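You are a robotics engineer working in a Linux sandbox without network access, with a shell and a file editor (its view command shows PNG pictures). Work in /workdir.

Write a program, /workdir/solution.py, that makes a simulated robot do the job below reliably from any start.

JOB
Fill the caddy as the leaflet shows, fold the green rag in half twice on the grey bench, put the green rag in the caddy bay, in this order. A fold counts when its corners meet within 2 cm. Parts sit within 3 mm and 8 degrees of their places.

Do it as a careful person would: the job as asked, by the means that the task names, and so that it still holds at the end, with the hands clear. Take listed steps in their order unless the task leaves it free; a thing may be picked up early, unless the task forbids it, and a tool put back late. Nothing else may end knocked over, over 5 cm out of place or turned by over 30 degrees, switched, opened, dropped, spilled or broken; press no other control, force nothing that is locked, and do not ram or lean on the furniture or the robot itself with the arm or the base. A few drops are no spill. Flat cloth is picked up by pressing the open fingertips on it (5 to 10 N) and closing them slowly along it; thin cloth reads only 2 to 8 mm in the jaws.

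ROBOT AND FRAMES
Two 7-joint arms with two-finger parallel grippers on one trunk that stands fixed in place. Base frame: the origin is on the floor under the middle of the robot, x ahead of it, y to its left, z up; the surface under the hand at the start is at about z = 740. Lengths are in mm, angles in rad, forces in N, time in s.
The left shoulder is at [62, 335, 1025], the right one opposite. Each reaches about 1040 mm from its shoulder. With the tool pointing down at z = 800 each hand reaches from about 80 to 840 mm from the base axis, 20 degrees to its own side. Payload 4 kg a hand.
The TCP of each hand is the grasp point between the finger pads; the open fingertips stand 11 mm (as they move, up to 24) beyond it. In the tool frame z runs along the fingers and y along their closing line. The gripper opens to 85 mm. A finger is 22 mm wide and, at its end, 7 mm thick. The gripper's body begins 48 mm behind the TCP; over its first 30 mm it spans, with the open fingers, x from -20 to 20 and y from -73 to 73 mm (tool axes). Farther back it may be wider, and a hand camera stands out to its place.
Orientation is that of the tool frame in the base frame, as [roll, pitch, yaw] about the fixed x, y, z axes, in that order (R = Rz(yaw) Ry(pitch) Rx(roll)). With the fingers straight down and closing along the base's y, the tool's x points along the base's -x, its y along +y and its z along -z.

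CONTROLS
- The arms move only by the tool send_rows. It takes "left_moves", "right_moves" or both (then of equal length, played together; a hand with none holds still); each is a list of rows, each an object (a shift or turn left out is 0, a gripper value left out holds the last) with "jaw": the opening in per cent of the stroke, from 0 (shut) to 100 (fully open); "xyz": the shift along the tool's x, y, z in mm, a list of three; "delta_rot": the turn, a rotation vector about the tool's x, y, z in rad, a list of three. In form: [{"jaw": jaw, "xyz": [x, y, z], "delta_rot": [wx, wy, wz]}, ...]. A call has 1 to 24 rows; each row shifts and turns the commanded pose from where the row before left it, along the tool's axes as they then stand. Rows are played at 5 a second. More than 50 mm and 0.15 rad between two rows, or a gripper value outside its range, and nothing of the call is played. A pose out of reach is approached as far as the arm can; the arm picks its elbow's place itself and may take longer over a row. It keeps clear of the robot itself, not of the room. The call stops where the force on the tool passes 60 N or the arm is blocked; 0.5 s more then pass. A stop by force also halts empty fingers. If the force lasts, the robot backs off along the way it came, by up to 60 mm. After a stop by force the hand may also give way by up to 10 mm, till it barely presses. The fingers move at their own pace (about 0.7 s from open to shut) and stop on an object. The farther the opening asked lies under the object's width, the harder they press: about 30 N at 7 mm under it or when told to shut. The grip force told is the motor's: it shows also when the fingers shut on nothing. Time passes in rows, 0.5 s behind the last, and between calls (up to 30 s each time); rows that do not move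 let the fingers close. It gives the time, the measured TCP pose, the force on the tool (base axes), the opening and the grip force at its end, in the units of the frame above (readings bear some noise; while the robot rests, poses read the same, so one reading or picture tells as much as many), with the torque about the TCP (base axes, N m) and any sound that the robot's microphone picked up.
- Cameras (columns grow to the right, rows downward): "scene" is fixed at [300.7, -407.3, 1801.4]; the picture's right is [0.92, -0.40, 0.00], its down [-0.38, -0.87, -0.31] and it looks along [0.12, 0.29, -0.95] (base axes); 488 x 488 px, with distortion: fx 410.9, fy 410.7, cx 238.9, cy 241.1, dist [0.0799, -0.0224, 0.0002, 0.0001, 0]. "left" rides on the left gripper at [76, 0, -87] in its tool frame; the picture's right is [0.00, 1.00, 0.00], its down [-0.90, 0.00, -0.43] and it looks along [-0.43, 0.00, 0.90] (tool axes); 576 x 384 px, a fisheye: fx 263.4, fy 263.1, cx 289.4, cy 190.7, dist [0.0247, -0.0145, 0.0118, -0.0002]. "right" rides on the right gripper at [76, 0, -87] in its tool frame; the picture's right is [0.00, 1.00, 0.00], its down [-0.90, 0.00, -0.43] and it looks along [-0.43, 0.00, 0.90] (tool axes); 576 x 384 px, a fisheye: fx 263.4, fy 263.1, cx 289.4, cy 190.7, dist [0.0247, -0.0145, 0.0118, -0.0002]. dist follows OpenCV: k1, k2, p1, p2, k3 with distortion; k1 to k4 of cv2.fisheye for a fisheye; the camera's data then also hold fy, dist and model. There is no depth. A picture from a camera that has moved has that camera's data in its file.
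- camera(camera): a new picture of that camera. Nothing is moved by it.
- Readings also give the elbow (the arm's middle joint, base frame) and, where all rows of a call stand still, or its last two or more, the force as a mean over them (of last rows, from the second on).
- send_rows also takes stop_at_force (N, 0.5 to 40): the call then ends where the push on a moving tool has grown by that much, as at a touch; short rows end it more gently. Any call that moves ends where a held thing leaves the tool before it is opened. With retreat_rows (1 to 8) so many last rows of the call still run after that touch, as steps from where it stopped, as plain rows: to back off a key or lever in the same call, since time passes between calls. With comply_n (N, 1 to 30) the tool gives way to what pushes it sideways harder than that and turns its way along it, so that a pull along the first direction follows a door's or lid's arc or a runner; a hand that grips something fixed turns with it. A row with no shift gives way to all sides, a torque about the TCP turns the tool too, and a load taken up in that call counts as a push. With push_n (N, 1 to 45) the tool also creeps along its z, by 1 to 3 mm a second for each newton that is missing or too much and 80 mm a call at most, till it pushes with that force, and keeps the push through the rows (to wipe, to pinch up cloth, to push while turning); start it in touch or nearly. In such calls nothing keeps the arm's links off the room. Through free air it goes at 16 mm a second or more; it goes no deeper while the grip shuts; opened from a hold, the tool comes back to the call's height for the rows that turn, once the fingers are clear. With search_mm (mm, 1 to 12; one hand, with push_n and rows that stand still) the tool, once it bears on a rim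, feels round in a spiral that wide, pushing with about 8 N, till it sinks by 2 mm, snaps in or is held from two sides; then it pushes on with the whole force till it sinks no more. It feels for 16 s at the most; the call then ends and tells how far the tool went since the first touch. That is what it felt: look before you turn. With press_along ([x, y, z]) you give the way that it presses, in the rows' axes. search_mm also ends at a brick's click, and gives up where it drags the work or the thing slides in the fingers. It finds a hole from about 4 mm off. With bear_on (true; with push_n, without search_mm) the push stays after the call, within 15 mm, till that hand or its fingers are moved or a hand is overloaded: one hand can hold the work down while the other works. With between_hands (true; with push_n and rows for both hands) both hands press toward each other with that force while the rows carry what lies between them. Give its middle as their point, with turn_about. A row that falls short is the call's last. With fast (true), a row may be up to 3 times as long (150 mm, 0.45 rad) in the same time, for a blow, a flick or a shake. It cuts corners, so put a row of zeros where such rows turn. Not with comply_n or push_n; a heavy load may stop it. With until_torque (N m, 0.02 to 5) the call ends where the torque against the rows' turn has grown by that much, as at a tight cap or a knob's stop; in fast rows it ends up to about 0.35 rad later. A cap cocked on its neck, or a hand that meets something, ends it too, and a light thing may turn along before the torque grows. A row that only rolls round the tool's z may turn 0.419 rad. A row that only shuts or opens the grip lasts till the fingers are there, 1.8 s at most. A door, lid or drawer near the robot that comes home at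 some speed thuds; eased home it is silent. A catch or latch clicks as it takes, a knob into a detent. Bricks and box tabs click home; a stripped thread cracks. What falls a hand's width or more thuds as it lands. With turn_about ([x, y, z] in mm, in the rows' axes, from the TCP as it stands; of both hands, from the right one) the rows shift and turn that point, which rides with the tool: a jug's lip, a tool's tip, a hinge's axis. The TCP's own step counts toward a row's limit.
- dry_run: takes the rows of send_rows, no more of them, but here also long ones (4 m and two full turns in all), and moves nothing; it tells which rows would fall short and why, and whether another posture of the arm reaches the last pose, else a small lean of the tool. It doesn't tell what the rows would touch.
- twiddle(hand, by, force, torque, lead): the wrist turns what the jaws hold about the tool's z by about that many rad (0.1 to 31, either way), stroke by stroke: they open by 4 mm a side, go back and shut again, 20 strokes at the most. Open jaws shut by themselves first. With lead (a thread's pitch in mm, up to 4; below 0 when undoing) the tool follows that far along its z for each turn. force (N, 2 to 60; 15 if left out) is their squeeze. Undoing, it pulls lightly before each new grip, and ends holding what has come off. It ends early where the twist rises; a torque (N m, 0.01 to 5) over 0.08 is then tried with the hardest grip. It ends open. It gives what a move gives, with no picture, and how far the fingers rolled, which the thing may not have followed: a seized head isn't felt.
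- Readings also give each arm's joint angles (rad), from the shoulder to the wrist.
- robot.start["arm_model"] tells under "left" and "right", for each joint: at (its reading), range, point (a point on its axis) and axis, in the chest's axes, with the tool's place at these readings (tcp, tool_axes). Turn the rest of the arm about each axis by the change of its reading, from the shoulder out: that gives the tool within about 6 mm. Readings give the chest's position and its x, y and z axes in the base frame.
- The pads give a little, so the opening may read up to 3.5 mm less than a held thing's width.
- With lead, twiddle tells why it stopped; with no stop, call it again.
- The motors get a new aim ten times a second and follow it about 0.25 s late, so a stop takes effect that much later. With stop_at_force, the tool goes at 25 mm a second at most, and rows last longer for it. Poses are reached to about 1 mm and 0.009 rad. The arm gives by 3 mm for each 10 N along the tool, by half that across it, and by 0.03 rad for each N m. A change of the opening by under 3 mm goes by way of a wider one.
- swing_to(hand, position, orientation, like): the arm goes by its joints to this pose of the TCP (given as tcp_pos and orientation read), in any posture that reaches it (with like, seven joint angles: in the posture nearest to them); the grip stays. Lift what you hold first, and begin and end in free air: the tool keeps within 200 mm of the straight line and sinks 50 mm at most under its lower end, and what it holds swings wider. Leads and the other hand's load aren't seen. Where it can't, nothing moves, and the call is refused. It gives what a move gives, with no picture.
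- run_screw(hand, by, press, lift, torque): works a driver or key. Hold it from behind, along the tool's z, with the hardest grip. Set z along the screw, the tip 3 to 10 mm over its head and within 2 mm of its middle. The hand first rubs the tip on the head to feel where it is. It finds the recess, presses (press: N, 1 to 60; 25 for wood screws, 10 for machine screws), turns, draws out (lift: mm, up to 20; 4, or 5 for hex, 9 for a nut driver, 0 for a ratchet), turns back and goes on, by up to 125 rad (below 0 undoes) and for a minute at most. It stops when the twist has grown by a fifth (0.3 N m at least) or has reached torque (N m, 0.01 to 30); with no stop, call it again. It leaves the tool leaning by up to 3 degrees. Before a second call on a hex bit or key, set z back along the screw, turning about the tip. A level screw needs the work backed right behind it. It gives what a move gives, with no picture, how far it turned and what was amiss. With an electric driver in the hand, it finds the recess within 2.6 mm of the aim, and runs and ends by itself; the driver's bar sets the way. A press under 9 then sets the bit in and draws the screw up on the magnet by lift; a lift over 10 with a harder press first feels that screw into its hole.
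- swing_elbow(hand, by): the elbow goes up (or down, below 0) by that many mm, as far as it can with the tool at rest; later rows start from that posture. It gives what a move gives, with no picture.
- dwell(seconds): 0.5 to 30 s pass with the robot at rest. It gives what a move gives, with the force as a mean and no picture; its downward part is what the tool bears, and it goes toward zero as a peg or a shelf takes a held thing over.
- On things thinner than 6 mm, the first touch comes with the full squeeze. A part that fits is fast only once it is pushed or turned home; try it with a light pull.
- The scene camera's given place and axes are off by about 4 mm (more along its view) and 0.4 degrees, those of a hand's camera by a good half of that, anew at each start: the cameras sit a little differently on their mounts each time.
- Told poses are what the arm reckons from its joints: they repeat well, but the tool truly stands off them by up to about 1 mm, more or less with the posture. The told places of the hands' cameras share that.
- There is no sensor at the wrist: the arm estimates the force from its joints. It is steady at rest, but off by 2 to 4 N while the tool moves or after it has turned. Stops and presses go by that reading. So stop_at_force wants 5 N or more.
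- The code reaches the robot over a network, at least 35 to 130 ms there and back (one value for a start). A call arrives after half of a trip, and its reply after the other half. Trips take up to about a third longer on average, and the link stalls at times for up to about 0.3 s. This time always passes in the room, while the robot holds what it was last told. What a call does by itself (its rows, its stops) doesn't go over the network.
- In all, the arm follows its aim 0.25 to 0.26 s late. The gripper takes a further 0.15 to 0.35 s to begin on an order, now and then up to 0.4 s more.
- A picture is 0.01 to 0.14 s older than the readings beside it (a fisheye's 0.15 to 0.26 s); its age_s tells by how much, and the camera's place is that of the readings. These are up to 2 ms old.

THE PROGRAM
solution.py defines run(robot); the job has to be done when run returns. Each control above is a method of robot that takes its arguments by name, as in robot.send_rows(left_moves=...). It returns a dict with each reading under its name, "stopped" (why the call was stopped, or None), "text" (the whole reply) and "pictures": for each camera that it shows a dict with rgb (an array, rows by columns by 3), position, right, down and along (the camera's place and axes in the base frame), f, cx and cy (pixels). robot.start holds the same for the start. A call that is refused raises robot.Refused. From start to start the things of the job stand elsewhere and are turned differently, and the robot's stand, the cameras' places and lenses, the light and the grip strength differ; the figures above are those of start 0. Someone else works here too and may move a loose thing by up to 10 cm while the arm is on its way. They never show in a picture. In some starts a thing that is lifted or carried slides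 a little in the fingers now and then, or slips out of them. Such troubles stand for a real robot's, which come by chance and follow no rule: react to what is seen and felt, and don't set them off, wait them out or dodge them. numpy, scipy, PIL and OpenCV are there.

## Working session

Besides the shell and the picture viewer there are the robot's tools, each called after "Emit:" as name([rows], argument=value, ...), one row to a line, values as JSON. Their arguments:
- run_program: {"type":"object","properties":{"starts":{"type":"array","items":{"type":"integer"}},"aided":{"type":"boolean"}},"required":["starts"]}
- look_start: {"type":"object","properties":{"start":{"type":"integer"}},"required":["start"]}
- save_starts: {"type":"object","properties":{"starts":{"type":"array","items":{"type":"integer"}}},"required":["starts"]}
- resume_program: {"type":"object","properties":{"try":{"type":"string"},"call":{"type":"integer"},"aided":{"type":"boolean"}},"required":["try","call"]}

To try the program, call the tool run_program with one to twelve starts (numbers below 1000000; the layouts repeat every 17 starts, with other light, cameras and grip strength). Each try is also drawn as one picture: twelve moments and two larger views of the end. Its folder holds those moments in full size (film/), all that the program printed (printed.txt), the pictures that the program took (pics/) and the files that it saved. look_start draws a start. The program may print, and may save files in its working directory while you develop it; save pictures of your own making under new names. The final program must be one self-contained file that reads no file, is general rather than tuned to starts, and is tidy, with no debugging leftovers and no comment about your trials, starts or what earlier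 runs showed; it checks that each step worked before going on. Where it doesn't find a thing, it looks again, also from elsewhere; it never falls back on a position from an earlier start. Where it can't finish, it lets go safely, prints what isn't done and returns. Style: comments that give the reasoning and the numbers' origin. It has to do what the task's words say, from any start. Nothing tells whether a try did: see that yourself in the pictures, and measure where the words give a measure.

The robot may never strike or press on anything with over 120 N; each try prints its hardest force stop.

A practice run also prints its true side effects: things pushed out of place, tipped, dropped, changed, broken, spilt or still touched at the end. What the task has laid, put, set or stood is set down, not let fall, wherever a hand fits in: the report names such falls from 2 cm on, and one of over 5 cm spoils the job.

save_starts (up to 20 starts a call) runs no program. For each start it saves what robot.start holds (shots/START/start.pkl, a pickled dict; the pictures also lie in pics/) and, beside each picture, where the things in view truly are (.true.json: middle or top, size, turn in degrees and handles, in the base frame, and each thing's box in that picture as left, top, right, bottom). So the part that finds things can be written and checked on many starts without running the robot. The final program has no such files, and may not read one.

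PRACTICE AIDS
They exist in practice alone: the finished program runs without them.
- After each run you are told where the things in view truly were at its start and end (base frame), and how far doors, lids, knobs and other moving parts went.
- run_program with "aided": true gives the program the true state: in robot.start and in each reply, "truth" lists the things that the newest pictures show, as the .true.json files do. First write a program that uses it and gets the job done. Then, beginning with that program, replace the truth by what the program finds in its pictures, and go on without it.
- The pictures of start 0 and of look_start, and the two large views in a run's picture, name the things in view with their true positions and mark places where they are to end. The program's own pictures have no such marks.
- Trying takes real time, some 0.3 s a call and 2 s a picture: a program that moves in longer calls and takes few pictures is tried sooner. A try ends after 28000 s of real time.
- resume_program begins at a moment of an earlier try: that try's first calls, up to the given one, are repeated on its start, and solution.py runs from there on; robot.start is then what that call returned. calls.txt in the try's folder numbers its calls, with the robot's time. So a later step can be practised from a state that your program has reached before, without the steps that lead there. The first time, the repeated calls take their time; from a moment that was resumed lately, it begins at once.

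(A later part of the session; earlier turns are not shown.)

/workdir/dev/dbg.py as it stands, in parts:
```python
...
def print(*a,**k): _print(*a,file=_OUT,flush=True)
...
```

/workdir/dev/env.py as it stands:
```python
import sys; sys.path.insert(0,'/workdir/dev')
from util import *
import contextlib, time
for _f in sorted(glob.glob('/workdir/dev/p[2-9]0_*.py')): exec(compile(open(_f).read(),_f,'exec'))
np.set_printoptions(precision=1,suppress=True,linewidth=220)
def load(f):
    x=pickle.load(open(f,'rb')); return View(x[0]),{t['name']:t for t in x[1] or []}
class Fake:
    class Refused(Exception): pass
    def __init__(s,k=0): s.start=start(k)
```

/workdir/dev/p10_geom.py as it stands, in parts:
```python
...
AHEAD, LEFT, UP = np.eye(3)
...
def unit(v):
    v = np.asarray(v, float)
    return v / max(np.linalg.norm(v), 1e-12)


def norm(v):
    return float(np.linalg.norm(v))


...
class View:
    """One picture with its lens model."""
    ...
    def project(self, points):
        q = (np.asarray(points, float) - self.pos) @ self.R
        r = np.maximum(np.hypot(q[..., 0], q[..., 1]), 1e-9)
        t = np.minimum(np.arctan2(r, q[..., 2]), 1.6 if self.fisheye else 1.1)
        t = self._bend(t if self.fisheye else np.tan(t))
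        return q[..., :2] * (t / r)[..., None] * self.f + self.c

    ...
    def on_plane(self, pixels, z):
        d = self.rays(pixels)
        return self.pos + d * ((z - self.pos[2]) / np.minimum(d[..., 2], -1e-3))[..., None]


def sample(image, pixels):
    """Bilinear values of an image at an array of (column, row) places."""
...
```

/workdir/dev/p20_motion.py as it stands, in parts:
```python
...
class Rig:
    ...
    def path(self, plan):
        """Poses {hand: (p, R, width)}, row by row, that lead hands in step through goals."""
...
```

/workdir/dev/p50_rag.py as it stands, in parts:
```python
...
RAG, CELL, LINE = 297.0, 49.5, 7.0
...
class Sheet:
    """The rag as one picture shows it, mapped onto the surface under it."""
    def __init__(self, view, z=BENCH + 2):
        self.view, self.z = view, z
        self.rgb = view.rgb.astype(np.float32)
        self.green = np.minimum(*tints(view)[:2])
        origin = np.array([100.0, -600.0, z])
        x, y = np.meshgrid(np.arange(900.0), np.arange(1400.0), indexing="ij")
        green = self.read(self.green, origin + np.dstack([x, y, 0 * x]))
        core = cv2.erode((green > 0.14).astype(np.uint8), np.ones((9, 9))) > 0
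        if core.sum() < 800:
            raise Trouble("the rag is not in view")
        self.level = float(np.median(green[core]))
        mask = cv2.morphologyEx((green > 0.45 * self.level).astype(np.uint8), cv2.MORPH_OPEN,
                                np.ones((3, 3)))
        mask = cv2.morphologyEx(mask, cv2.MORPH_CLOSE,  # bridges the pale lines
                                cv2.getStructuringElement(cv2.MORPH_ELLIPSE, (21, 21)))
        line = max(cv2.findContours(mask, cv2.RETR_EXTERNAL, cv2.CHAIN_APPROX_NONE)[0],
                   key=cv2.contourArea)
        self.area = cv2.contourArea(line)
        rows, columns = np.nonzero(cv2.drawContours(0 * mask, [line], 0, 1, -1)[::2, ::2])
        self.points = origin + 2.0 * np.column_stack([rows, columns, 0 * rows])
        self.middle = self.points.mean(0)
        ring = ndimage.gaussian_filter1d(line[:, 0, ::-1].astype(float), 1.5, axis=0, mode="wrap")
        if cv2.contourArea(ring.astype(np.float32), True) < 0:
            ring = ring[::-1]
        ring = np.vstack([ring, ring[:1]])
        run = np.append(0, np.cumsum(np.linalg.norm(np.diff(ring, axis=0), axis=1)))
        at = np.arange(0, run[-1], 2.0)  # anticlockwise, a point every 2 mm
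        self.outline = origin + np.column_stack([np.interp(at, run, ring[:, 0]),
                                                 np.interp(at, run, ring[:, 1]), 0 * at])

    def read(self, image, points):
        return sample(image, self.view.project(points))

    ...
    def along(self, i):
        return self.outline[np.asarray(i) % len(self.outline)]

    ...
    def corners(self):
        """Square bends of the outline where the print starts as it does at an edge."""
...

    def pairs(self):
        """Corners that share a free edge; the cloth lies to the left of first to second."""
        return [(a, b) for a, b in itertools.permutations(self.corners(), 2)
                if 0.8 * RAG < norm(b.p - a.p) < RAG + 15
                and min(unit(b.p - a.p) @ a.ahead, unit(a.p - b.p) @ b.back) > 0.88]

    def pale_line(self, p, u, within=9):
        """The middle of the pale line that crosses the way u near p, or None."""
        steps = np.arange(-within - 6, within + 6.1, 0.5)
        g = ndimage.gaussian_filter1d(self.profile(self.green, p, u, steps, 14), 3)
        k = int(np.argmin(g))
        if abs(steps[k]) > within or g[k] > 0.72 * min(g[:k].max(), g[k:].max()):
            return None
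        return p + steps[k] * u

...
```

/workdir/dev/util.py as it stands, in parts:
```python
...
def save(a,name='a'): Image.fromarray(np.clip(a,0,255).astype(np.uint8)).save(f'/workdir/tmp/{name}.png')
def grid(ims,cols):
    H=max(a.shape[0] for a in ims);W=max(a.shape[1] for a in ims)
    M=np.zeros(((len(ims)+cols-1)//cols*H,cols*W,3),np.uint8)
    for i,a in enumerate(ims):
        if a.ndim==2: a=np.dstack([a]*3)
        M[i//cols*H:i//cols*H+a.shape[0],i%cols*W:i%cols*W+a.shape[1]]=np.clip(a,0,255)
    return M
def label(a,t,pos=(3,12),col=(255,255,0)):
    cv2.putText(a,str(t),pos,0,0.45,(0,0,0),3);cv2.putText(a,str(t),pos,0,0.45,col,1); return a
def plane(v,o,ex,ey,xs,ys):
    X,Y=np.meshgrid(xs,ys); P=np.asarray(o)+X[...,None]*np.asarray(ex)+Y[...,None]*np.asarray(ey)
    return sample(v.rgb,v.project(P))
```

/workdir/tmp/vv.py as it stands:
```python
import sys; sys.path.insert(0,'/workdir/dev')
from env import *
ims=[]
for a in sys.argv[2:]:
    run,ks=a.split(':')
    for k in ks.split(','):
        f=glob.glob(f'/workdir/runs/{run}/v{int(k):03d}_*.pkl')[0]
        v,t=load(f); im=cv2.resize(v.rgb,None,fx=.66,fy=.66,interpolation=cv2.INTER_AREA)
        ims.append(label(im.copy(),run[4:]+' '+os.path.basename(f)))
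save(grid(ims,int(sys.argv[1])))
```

```bash
cd /workdir; cut -c1-700 runs/026_start10/out.txt
```

```text
180.0 {'stopped': None, 'text': 'every row is in reach', 'every row is in reach': '', 'pictures': {}}
100.0 {'stopped': None, 'text': 'every row is in reach', 'every row is in reach': '', 'pictures': {}}
60.0 {'stopped': None, 'text': 'left hand would fall short: row 1 (row 1: the arm would meet the other arm; short by 30.0 mm and 0.0 rad; another posture of the arm reaches the last pose)\nright hand would fall short: row 1 (row 1: the arm would meet the other arm; short by 22.0 mm and 0.0 rad; another posture of the arm reaches the last pose)', 'left hand would fall short': 'row 1 (row 1: the arm would meet the other arm; short by 30.0 mm and 0.0 rad; another posture of the arm reaches the last pose)', 'right hand would fall short': 'row 1 (row 1: the arm would meet the other arm; short by 22.0 mm and 0.0 rad; another posture of the arm reaches the last pose)', 'pictures': {}}
80.0 {'stopped': None, 'text': 'left hand would fall short: row 1 (row 1: the arm would meet the other arm; short by 17.0 mm and 0.0 rad; another posture of the arm reaches the last pose)\nright hand would fall short: row 1 (row 1: the arm would meet the other arm; short by 9.0 mm and 0.0 rad; another posture of the arm reaches the last pose)', 'left hand would fall short': 'row 1 (row 1: the arm would meet the other arm; short by 17.0 mm and 0.0 rad; another posture of the arm reaches the last pose)', 'right hand would fall short': 'row 1 (row 1: the arm would meet the other arm; short by 9.0 mm and 0.0 rad; another posture of the arm reaches the last pose)', 'pictures': {}}
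50 0 0 0 min d 85.0 my gap -79.0 ease [0.78, 0.17] left hand would fall short: row 1 (row 1: the arm would meet the other arm; short by 17.0 mm and 0.0 rad; another posture of the arm reaches the last pose)
righ
50 0 0 0.3 min d 25.0 my gap -60.0 ease [0.72, 0.66] 
50 -90 -90 0 min d 80.0 my gap -53.0 ease [0.78, 0.15] left hand would fall short: row 1 (row 1: the arm would meet the other arm; short by 12.0 mm and 0.0 rad; another posture of the arm reaches the last pose)
righ
50 -90 -90 0.3 min d 25.0 my gap -47.0 ease [0.72, 0.66] 
50 180 0 0 min d 75.0 my gap -76.0 ease [0.64, 0.12] left hand would fall short: row 1 (row 1: the arm would meet the other arm; short by 14.0 mm and 0.0 rad; another posture of the arm reaches the last pose)
righ
50 180 0 0.3 min d 25.0 my gap -63.0 ease [0.42, 0.66] 
90 0 0 0 min d 85.0 my gap -79.0 ease [0.69, 0.08] left hand would fall short: row 1 (row 1: the arm would meet the other arm; short by 15.0 mm and 0.0 rad; another posture of the arm reaches the last pose)
righ
90 0 0 0.3 min d 25.0 my gap -60.0 ease [0.65, 0.51] 
90 0 180 0 min d 105.0 my gap -52.0 ease [0.68, 0.15] left hand would fall short: row 1 (row 1: the arm would meet the other arm; short by 6.0 mm and 0.0 rad; another posture of the arm reaches the last pose)
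90 0 180 0.3 min d 25.0 my gap -52.0 ease [0.65, 0.45] 
90 -90 -90 0 min d 90.0 my gap -49.0 ease [0.69, 0.1] left hand would fall short: row 1 (row 1: the arm would meet the other arm; short by 13.0 mm and 0.0 rad; another posture of the arm reaches the last pose)
righ
90 -90 -90 0.3 min d 25.0 my gap -47.0 ease [0.65, 0.51] 
90 180 0 0 min d 85.0 my gap -79.0 ease [0.69, 0.08] left hand would fall short: row 1 (row 1: the arm would meet the other arm; short by 15.0 mm and 0.0 rad; another posture of the arm reaches the last pose)
righ
90 180 0 0.3 min d 25.0 my gap -63.0 ease [0.65, 0.51] 
130 -90 -90 0 min d 90.0 my gap -49.0 ease [0.6, -1.0] right hand would fall short: row 1 (row 1: the arm would meet the other arm; short by 10.0 mm and 0.017 rad; another posture of the arm reaches the last pose)
130 -90 -90 0.3 min d 25.0 my gap -47.0 ease [0.42, -0.12] 
130 180 0 0 min d 90.0 my gap -76.0 ease [0.6, -1.0] right hand would fall short: row 1 (row 1: the arm would meet the other arm; short by 10.0 mm and 0.017 rad; another posture of the arm reaches the last pose)
130 180 0 0.3 min d 25.0 my gap -63.0 ease [0.42, -0.12] 
```

```bash
cd /workdir; cat > tmp/z.py <<'EOF'
import sys; sys.path.insert(0,'/workdir/dev')
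from env import *
ims=[]
for k,ci in ((4,1),(6,1),(7,1),(8,1),(8,0)):
    f=glob.glob(f'/workdir/runs/025_start10/v{k:03d}_*.pkl')[0]; v,t=load(f); c=np.array(t['green rag']['own_corners']); print(c[ci])
    u=v.project(c[ci]); x,y=int(u[0]),int(u[1]); im=cv2.resize(v.rgb[y-30:y+30,x-30:x+30],None,fx=5,fy=5,interpolation=cv2.INTER_CUBIC)
    cv2.circle(im,(int((u[0]-x+30.5)*5),int((u[1]-y+30.5)*5)),3,(255,0,0),1); ims.append(im)
save(grid(ims,5))
EOF
python3 tmp/z.py; python3 - <<'EOF'
import json
for l in open('/workdir/runs/025_start10/log.jsonl'):
    r=json.loads(l); t=[t for t in r.get('truth') or [] if t['name']=='green rag']
    if t and r['n'] in (8,16,19,24,30,45,49,50,51,55,58,59): print(r['n'],[[int(v) for v in c] for c in t[0]['own_corners']])
print([[int(v) for v in c] for c in t[0]['own_corners']] if t else None, r['n'])
EOF
```

```text
[556. -20. 751.]
[534.  84. 752.]
[383.  63. 759.]
[411.  64. 761.]
[420. 351. 741.]
8 [[456, 72, 741], [363, 25, 741], [389, 52, 790], [538, 79, 741]]
16 [[426, 44, 899], [360, 104, 816], [393, -44, 962], [411, 11, 1155]]
19 [[482, 211, 741], [357, 219, 741], [509, 208, 741], [502, 374, 783]]
24 [[478, 211, 741], [366, 221, 741], [502, 207, 741], [500, 373, 784]]
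30 [[414, 234, 741], [554, -15, 751], [577, 145, 741], [651, 282, 757]]
45 [[619, 365, 746], [536, 90, 754], [492, 22, 741], [449, 286, 744]]
49 [[623, 356, 741], [534, 84, 752], [493, 15, 741], [450, 287, 744]]
50 [[624, 356, 741], [534, 84, 752], [493, 15, 741], [450, 287, 744]]
51 [[624, 356, 741], [534, 84, 752], [493, 15, 741], [450, 287, 744]]
55 [[624, 356, 741], [534, 84, 752], [493, 15, 741], [450, 287, 744]]
58 [[604, 357, 741], [522, 83, 757], [518, 22, 741], [463, 290, 741]]
59 [[602, 357, 741], [521, 84, 758], [522, 21, 749], [465, 292, 741]]
[[418, 327, 742], [414, 91, 761], [418, 63, 741], [419, 316, 741]] 98
```

View /workdir/tmp/a.png

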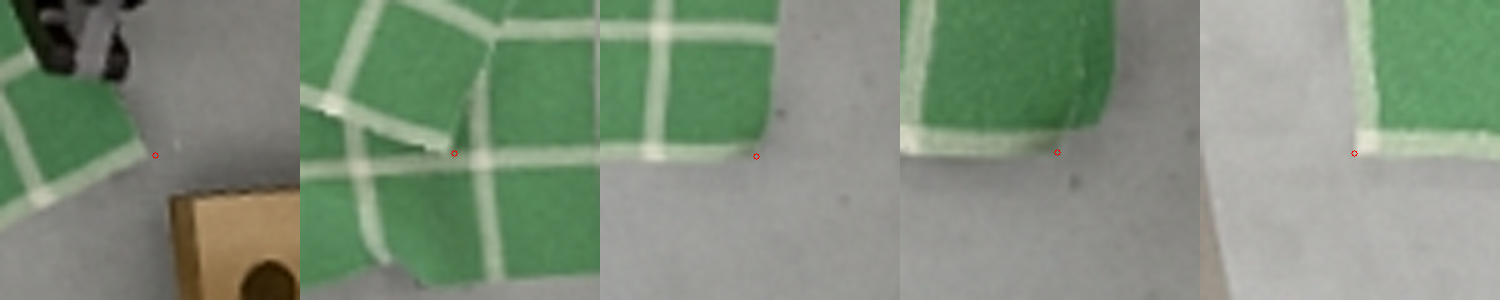

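```bash
cd /workdir; python3 - <<'EOF'
import json,glob,numpy as np
for run in ['025_start4','025_start2','025_start9']+[f[14:] for f in glob.glob('/workdir/runs/011_start4')]:
  print(run); last=None; L=None
  for l in open(f'/workdir/runs/{run}/log.jsonl'):
    r=json.loads(l); L=r.get('left_tcp_pos',L); t={t['name']:t for t in r.get('truth') or []}
    if 'paint caddy' in t:
        c=t['paint caddy']; k=(c['centre'],c['yaw'],c['tilt'])
        if k!=last or (run=='025_start4' and 8<=r['n']<=18): print(' ',r['n'],k,L,r.get('left_force'),[[int(v) for v in c] for c in t['green rag']['own_corners']] if 'green rag' in t else '')
        last=k
EOF
python3 tmp/vv.py 3 025_start4:2,4,6 025_start9:4 025_start2:2 025_start0:2
```

```text
025_start4
  1 ([414.0, -33.0, 757.0], 79.0, 0) [450.1, 282.6, 1079.4] [-1.4, 4.3, -0.5] [[410, 240, 741], [353, 148, 742], [389, 221, 813], [519, 241, 742]]
  8 ([414.0, -33.0, 757.0], 79.0, 0) [456.9, 379.3, 1140.7] None [[410, 240, 741], [353, 148, 742], [389, 221, 813], [519, 241, 742]]
  9 ([414.0, -33.0, 757.0], 79.0, 0) [509.4, 247.8, 860.3] [-3.6, 1.0, -0.5] [[410, 240, 741], [353, 148, 742], [389, 221, 813], [519, 241, 742]]
  10 ([414.0, -33.0, 757.0], 79.0, 0) [509.0, 248.0, 764.7] [-2.2, 1.5, 2.9] [[411, 242, 741], [352, 150, 743], [410, 212, 809], [515, 240, 742]]
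  11 ([414.0, -33.0, 757.0], 79.0, 0) [509.1, 247.9, 764.2] [-3.9, 2.6, 6.2] [[411, 242, 741], [352, 150, 743], [410, 212, 809], [515, 240, 741]]
  12 ([414.0, -33.0, 757.0], 79.0, 0) [510.8, 247.5, 767.6] [0.3, 1.8, 7.8] [[411, 242, 741], [352, 150, 743], [406, 212, 808], [514, 246, 741]]
  13 ([414.0, -33.0, 757.0], 79.0, 0) [509.4, 248.2, 779.0] [-0.5, 1.0, -0.5] [[411, 242, 741], [352, 150, 743], [408, 209, 808], [514, 240, 742]]
  14 ([414.0, -33.0, 757.0], 79.0, 0) [509.4, 248.2, 779.0] [-0.5, 0.8, -0.8] [[411, 242, 741], [352, 150, 743], [408, 208, 808], [514, 240, 742]]
  15 ([414.0, -33.0, 757.0], 79.0, 0) [427.3, 300.9, 1078.6] [-1.9, 4.5, -1.2] [[436, 279, 802], [341, 151, 760], [426, 312, 843], [393, 324, 1013]]
  16 ([447.0, -24.0, 777.0], 69.0, 7) [415.5, 249.9, 1184.9] [-0.8, 2.0, -4.1] [[366, 232, 904], [417, 163, 813], [344, 180, 974], [443, 209, 1125]]
  17 ([447.0, -24.0, 777.0], 69.0, 7) [415.6, 249.8, 1185.0] [-1.9, 1.7, -3.1] [[365, 233, 904], [416, 164, 814], [338, 179, 975], [443, 208, 1124]]
  18 ([464.0, 104.0, 757.0], 64.0, 0) [496.7, 610.9, 815.4] [-3.9, -0.5, 0.3] [[433, 381, 741], [454, 296, 762], [374, 467, 741], [507, 563, 798]]
  109 ([479.0, 109.0, 757.0], 62.0, 0) [636.2, 534.3, 778.1] [-2.0, -1.4, -0.3] [[469, 381, 744], [617, 207, 793], [496, 385, 741], [631, 543, 741]]
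025_start2
  1 ([552.0, 28.0, 757.0], 104.0, 0) [448.6, 288.5, 1082.7] [7.2, 3.3, 2.3] [[542, 261, 741], [409, 226, 756], [480, 291, 765], [637, 252, 741]]
025_start9
  1 ([487.0, -159.0, 757.0], 96.0, 0) [456.9, 278.8, 1082.5] [-1.0, -1.2, -5.0] [[538, 132, 741], [416, 115, 741], [555, 16, 777], [631, 129, 741]]
011_start4
  1 ([414.0, -33.0, 757.0], 79.0, 0) [453.5, 78.6, 1080.1] [-1.6, 4.6, -1.2] [[410, 240, 741], [353, 148, 742], [389, 221, 813], [519, 241, 742]]
  14 ([448.0, 200.0, 801.0], 77.0, 16) [407.8, 375.3, 1147.6] [-1.3, 3.2, -3.1] [[427, 399, 878], [397, 381, 853], [427, 385, 1064], [441, 393, 1069]]
  15 ([574.0, 194.0, 822.0], 35.0, 24) [635.0, 374.4, 1192.9] [-2.6, -0.5, -3.1] [[706, 437, 943], [646, 357, 894], [659, 391, 1120], [699, 393, 1142]]
  17 ([547.0, 218.0, 757.0], 48.0, 0) [448.6, 376.0, 922.4] [-2.0, 4.6, 0.0] [[576, 434, 741], [586, 409, 778], [477, 393, 849], [503, 400, 864]]
```

View /workdir/tmp/a.png

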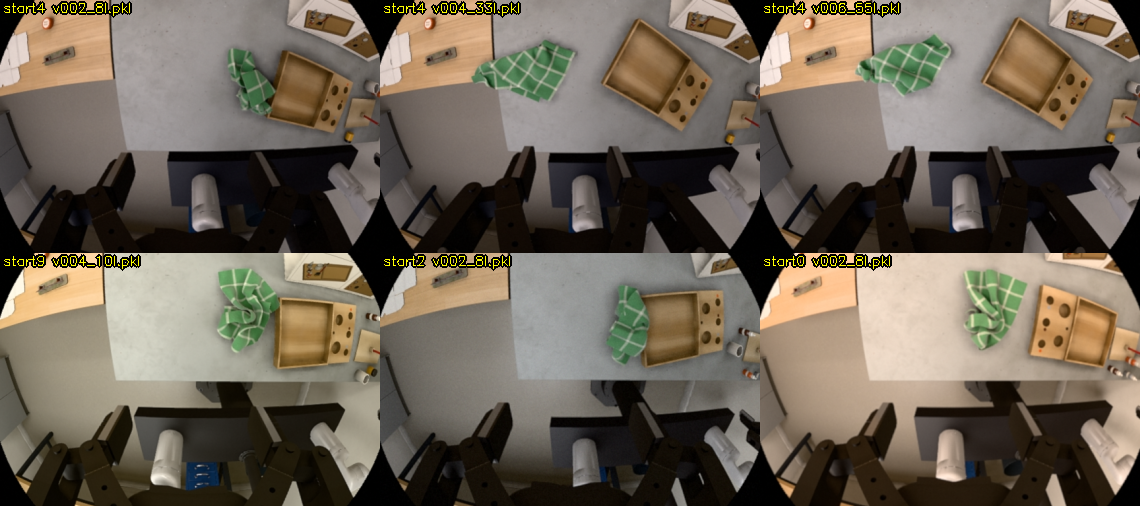

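```bash
cd /workdir; cp dev/p50_rag.py dev/old/p50_v1.py; python3 - <<'EOF'
import re
s=open('dev/p50_rag.py').read()
s=s.replace('''        rows, columns = np.nonzero(cv2.drawContours(0 * mask, [line], 0, 1, -1)[::2, ::2])
''','''        self.origin, self.mask = origin, cv2.drawContours(0 * mask, [line], 0, 1, -1)
        rows, columns = np.nonzero(self.mask[::2, ::2])
''')
old=s[s.index('    def pairs(self):'):s.index('    def pale_line')]
new='''    def covers(self, points):
        return sample(self.mask, (np.asarray(points) - self.origin)[..., 1::-1]) > 0

    def runs(self):
        """Stretches of the outline that follow a thread, as (first, last) index.

        There the pale lines meet the outline squarely and a cell apart.
        """
        count = len(self.outline)
        i = np.arange(count)
        tangent = self.along(i + 8) - self.along(i - 8)
        tangent /= np.linalg.norm(tangent, axis=1)[:, None]
        depth = np.arange(5, 34, 4.0)[:, None]
        bands = np.array([self.read(self.green, self.outline[:, None] + depth * way[:, None])
                          for way in np.cross(UP, tangent) + np.multiply.outer([0, -0.17, 0.17], tangent)])
        pale, field = bands.max(2).min(0), np.median(bands[0], axis=1)
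        beside = np.minimum(np.roll(field, 7), np.roll(field, -7))
        lines = i[(pale == ndimage.minimum_filter1d(pale, 21, mode="wrap")) & (pale < 0.72 * beside)
                  & (beside > 0.6 * self.level)]

        def linked(a, b):
            chord = self.along(b) - self.along(a)
            return (abs(norm(chord) - CELL) < 9 and (b - a) % count < 32
                    and min(unit(chord) @ tangent[a], unit(chord) @ tangent[b]) > 0.95)

        def reach(a, step):
            beyond = self.along(a + step * np.arange(26)) - self.along(a)
            straight = np.abs(np.cross(beyond, tangent[a % count])[:, 2]) < 4 + np.arange(26) / 8
            return a + step * (np.argmin(np.append(straight, False)) - 1)

        links = {a: b for a, b in zip(lines, np.roll(lines, -1)) if linked(a, b)}
        found = []
        for first in set(links) - set(links.values()):
            last = first
            while last in links:
                last = links[last]
            found.append((reach(first, -1), reach(first + (last - first) % count, 1)))
        return found

    def inset(self, i, step, ridge):
        """The first place from outline point i on where a pinch has both fingers on the cloth."""
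        inward = np.cross(UP, ridge)
        fingers = np.array([way * 26 * inward + x * ridge for way in (-1, 1) for x in (-8, 8)])
        for k in range(9, 40):
            p = self.along(i + step * k) + 32 * inward
            if self.covers(p + fingers).all():
                return p
        return None

'''
s=s.replace(old,new)
open('dev/p50_rag.py','w').write(s)
EOF
cat > tmp/rr.py <<'EOF'
import sys; sys.path.insert(0,'/workdir/dev')
from env import *
def draw(f,S=1.7,H=118):
    x=pickle.load(open(f,'rb')); v=View(x[0] if isinstance(x,tuple) else x); t={a['name']:a for a in x[1] or []} if isinstance(x,tuple) else {}
    try: s=Sheet(v)
    except Trouble: return np.zeros((2*H,2*H,3),np.uint8)
    m=s.middle; im=plane(v,m,-LEFT,-AHEAD,np.arange(-H,H)*S,np.arange(-H,H)*S).copy(); U=lambda q:(int(H-(q-m)[1]/S),int(H-(q-m)[0]/S))
    if 'green rag' in t:
        for i,p in enumerate(t['green rag']['own_corners']): cv2.circle(im,U(v.on_plane(v.project(p),742)),3,(255,0,0),1)
    for c in s.corners(): cv2.circle(im,U(c.p),6,(255,0,255),1)
    for a,b in s.runs():
        cv2.polylines(im,[np.array([U(p) for p in s.along(np.arange(a,b+1))])],False,(0,0,255),1); e=unit(s.along(b)-s.along(a))
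        for p in (s.inset(a,1,e),s.inset(b,-1,e)):
            if p is not None: cv2.circle(im,U(p),2,(255,255,0),-1)
    return label(im,f.split('/')[-2].split('start')[1]+' '+os.path.basename(f)[:-4])
if __name__=='__main__':
    ims=[]
    for a in sys.argv[2:]:
        run,ks=a.split(':')
        fs=sorted(glob.glob(f'/workdir/runs/{run}/v*l.pkl')) if ks=='all' else [glob.glob(f'/workdir/runs/{run}/v{int(k):03d}_*.pkl')[0] for k in ks.split(',')]
        ims+=[draw(f) for f in fs]
    save(grid(ims,int(sys.argv[1])))
EOF
python3 tmp/rr.py 6 025_start1:2,4,9,10,13,16 025_start3:10,13,16 025_start4:4,6,8 025_start6:10 025_start10:4,6,7 025_start15:8 025_start0:2 025_start9:4 025_start8:2 025_start13:2 025_start16:2 025_start2:2 025_start6:2
```

```text
(no output)
```

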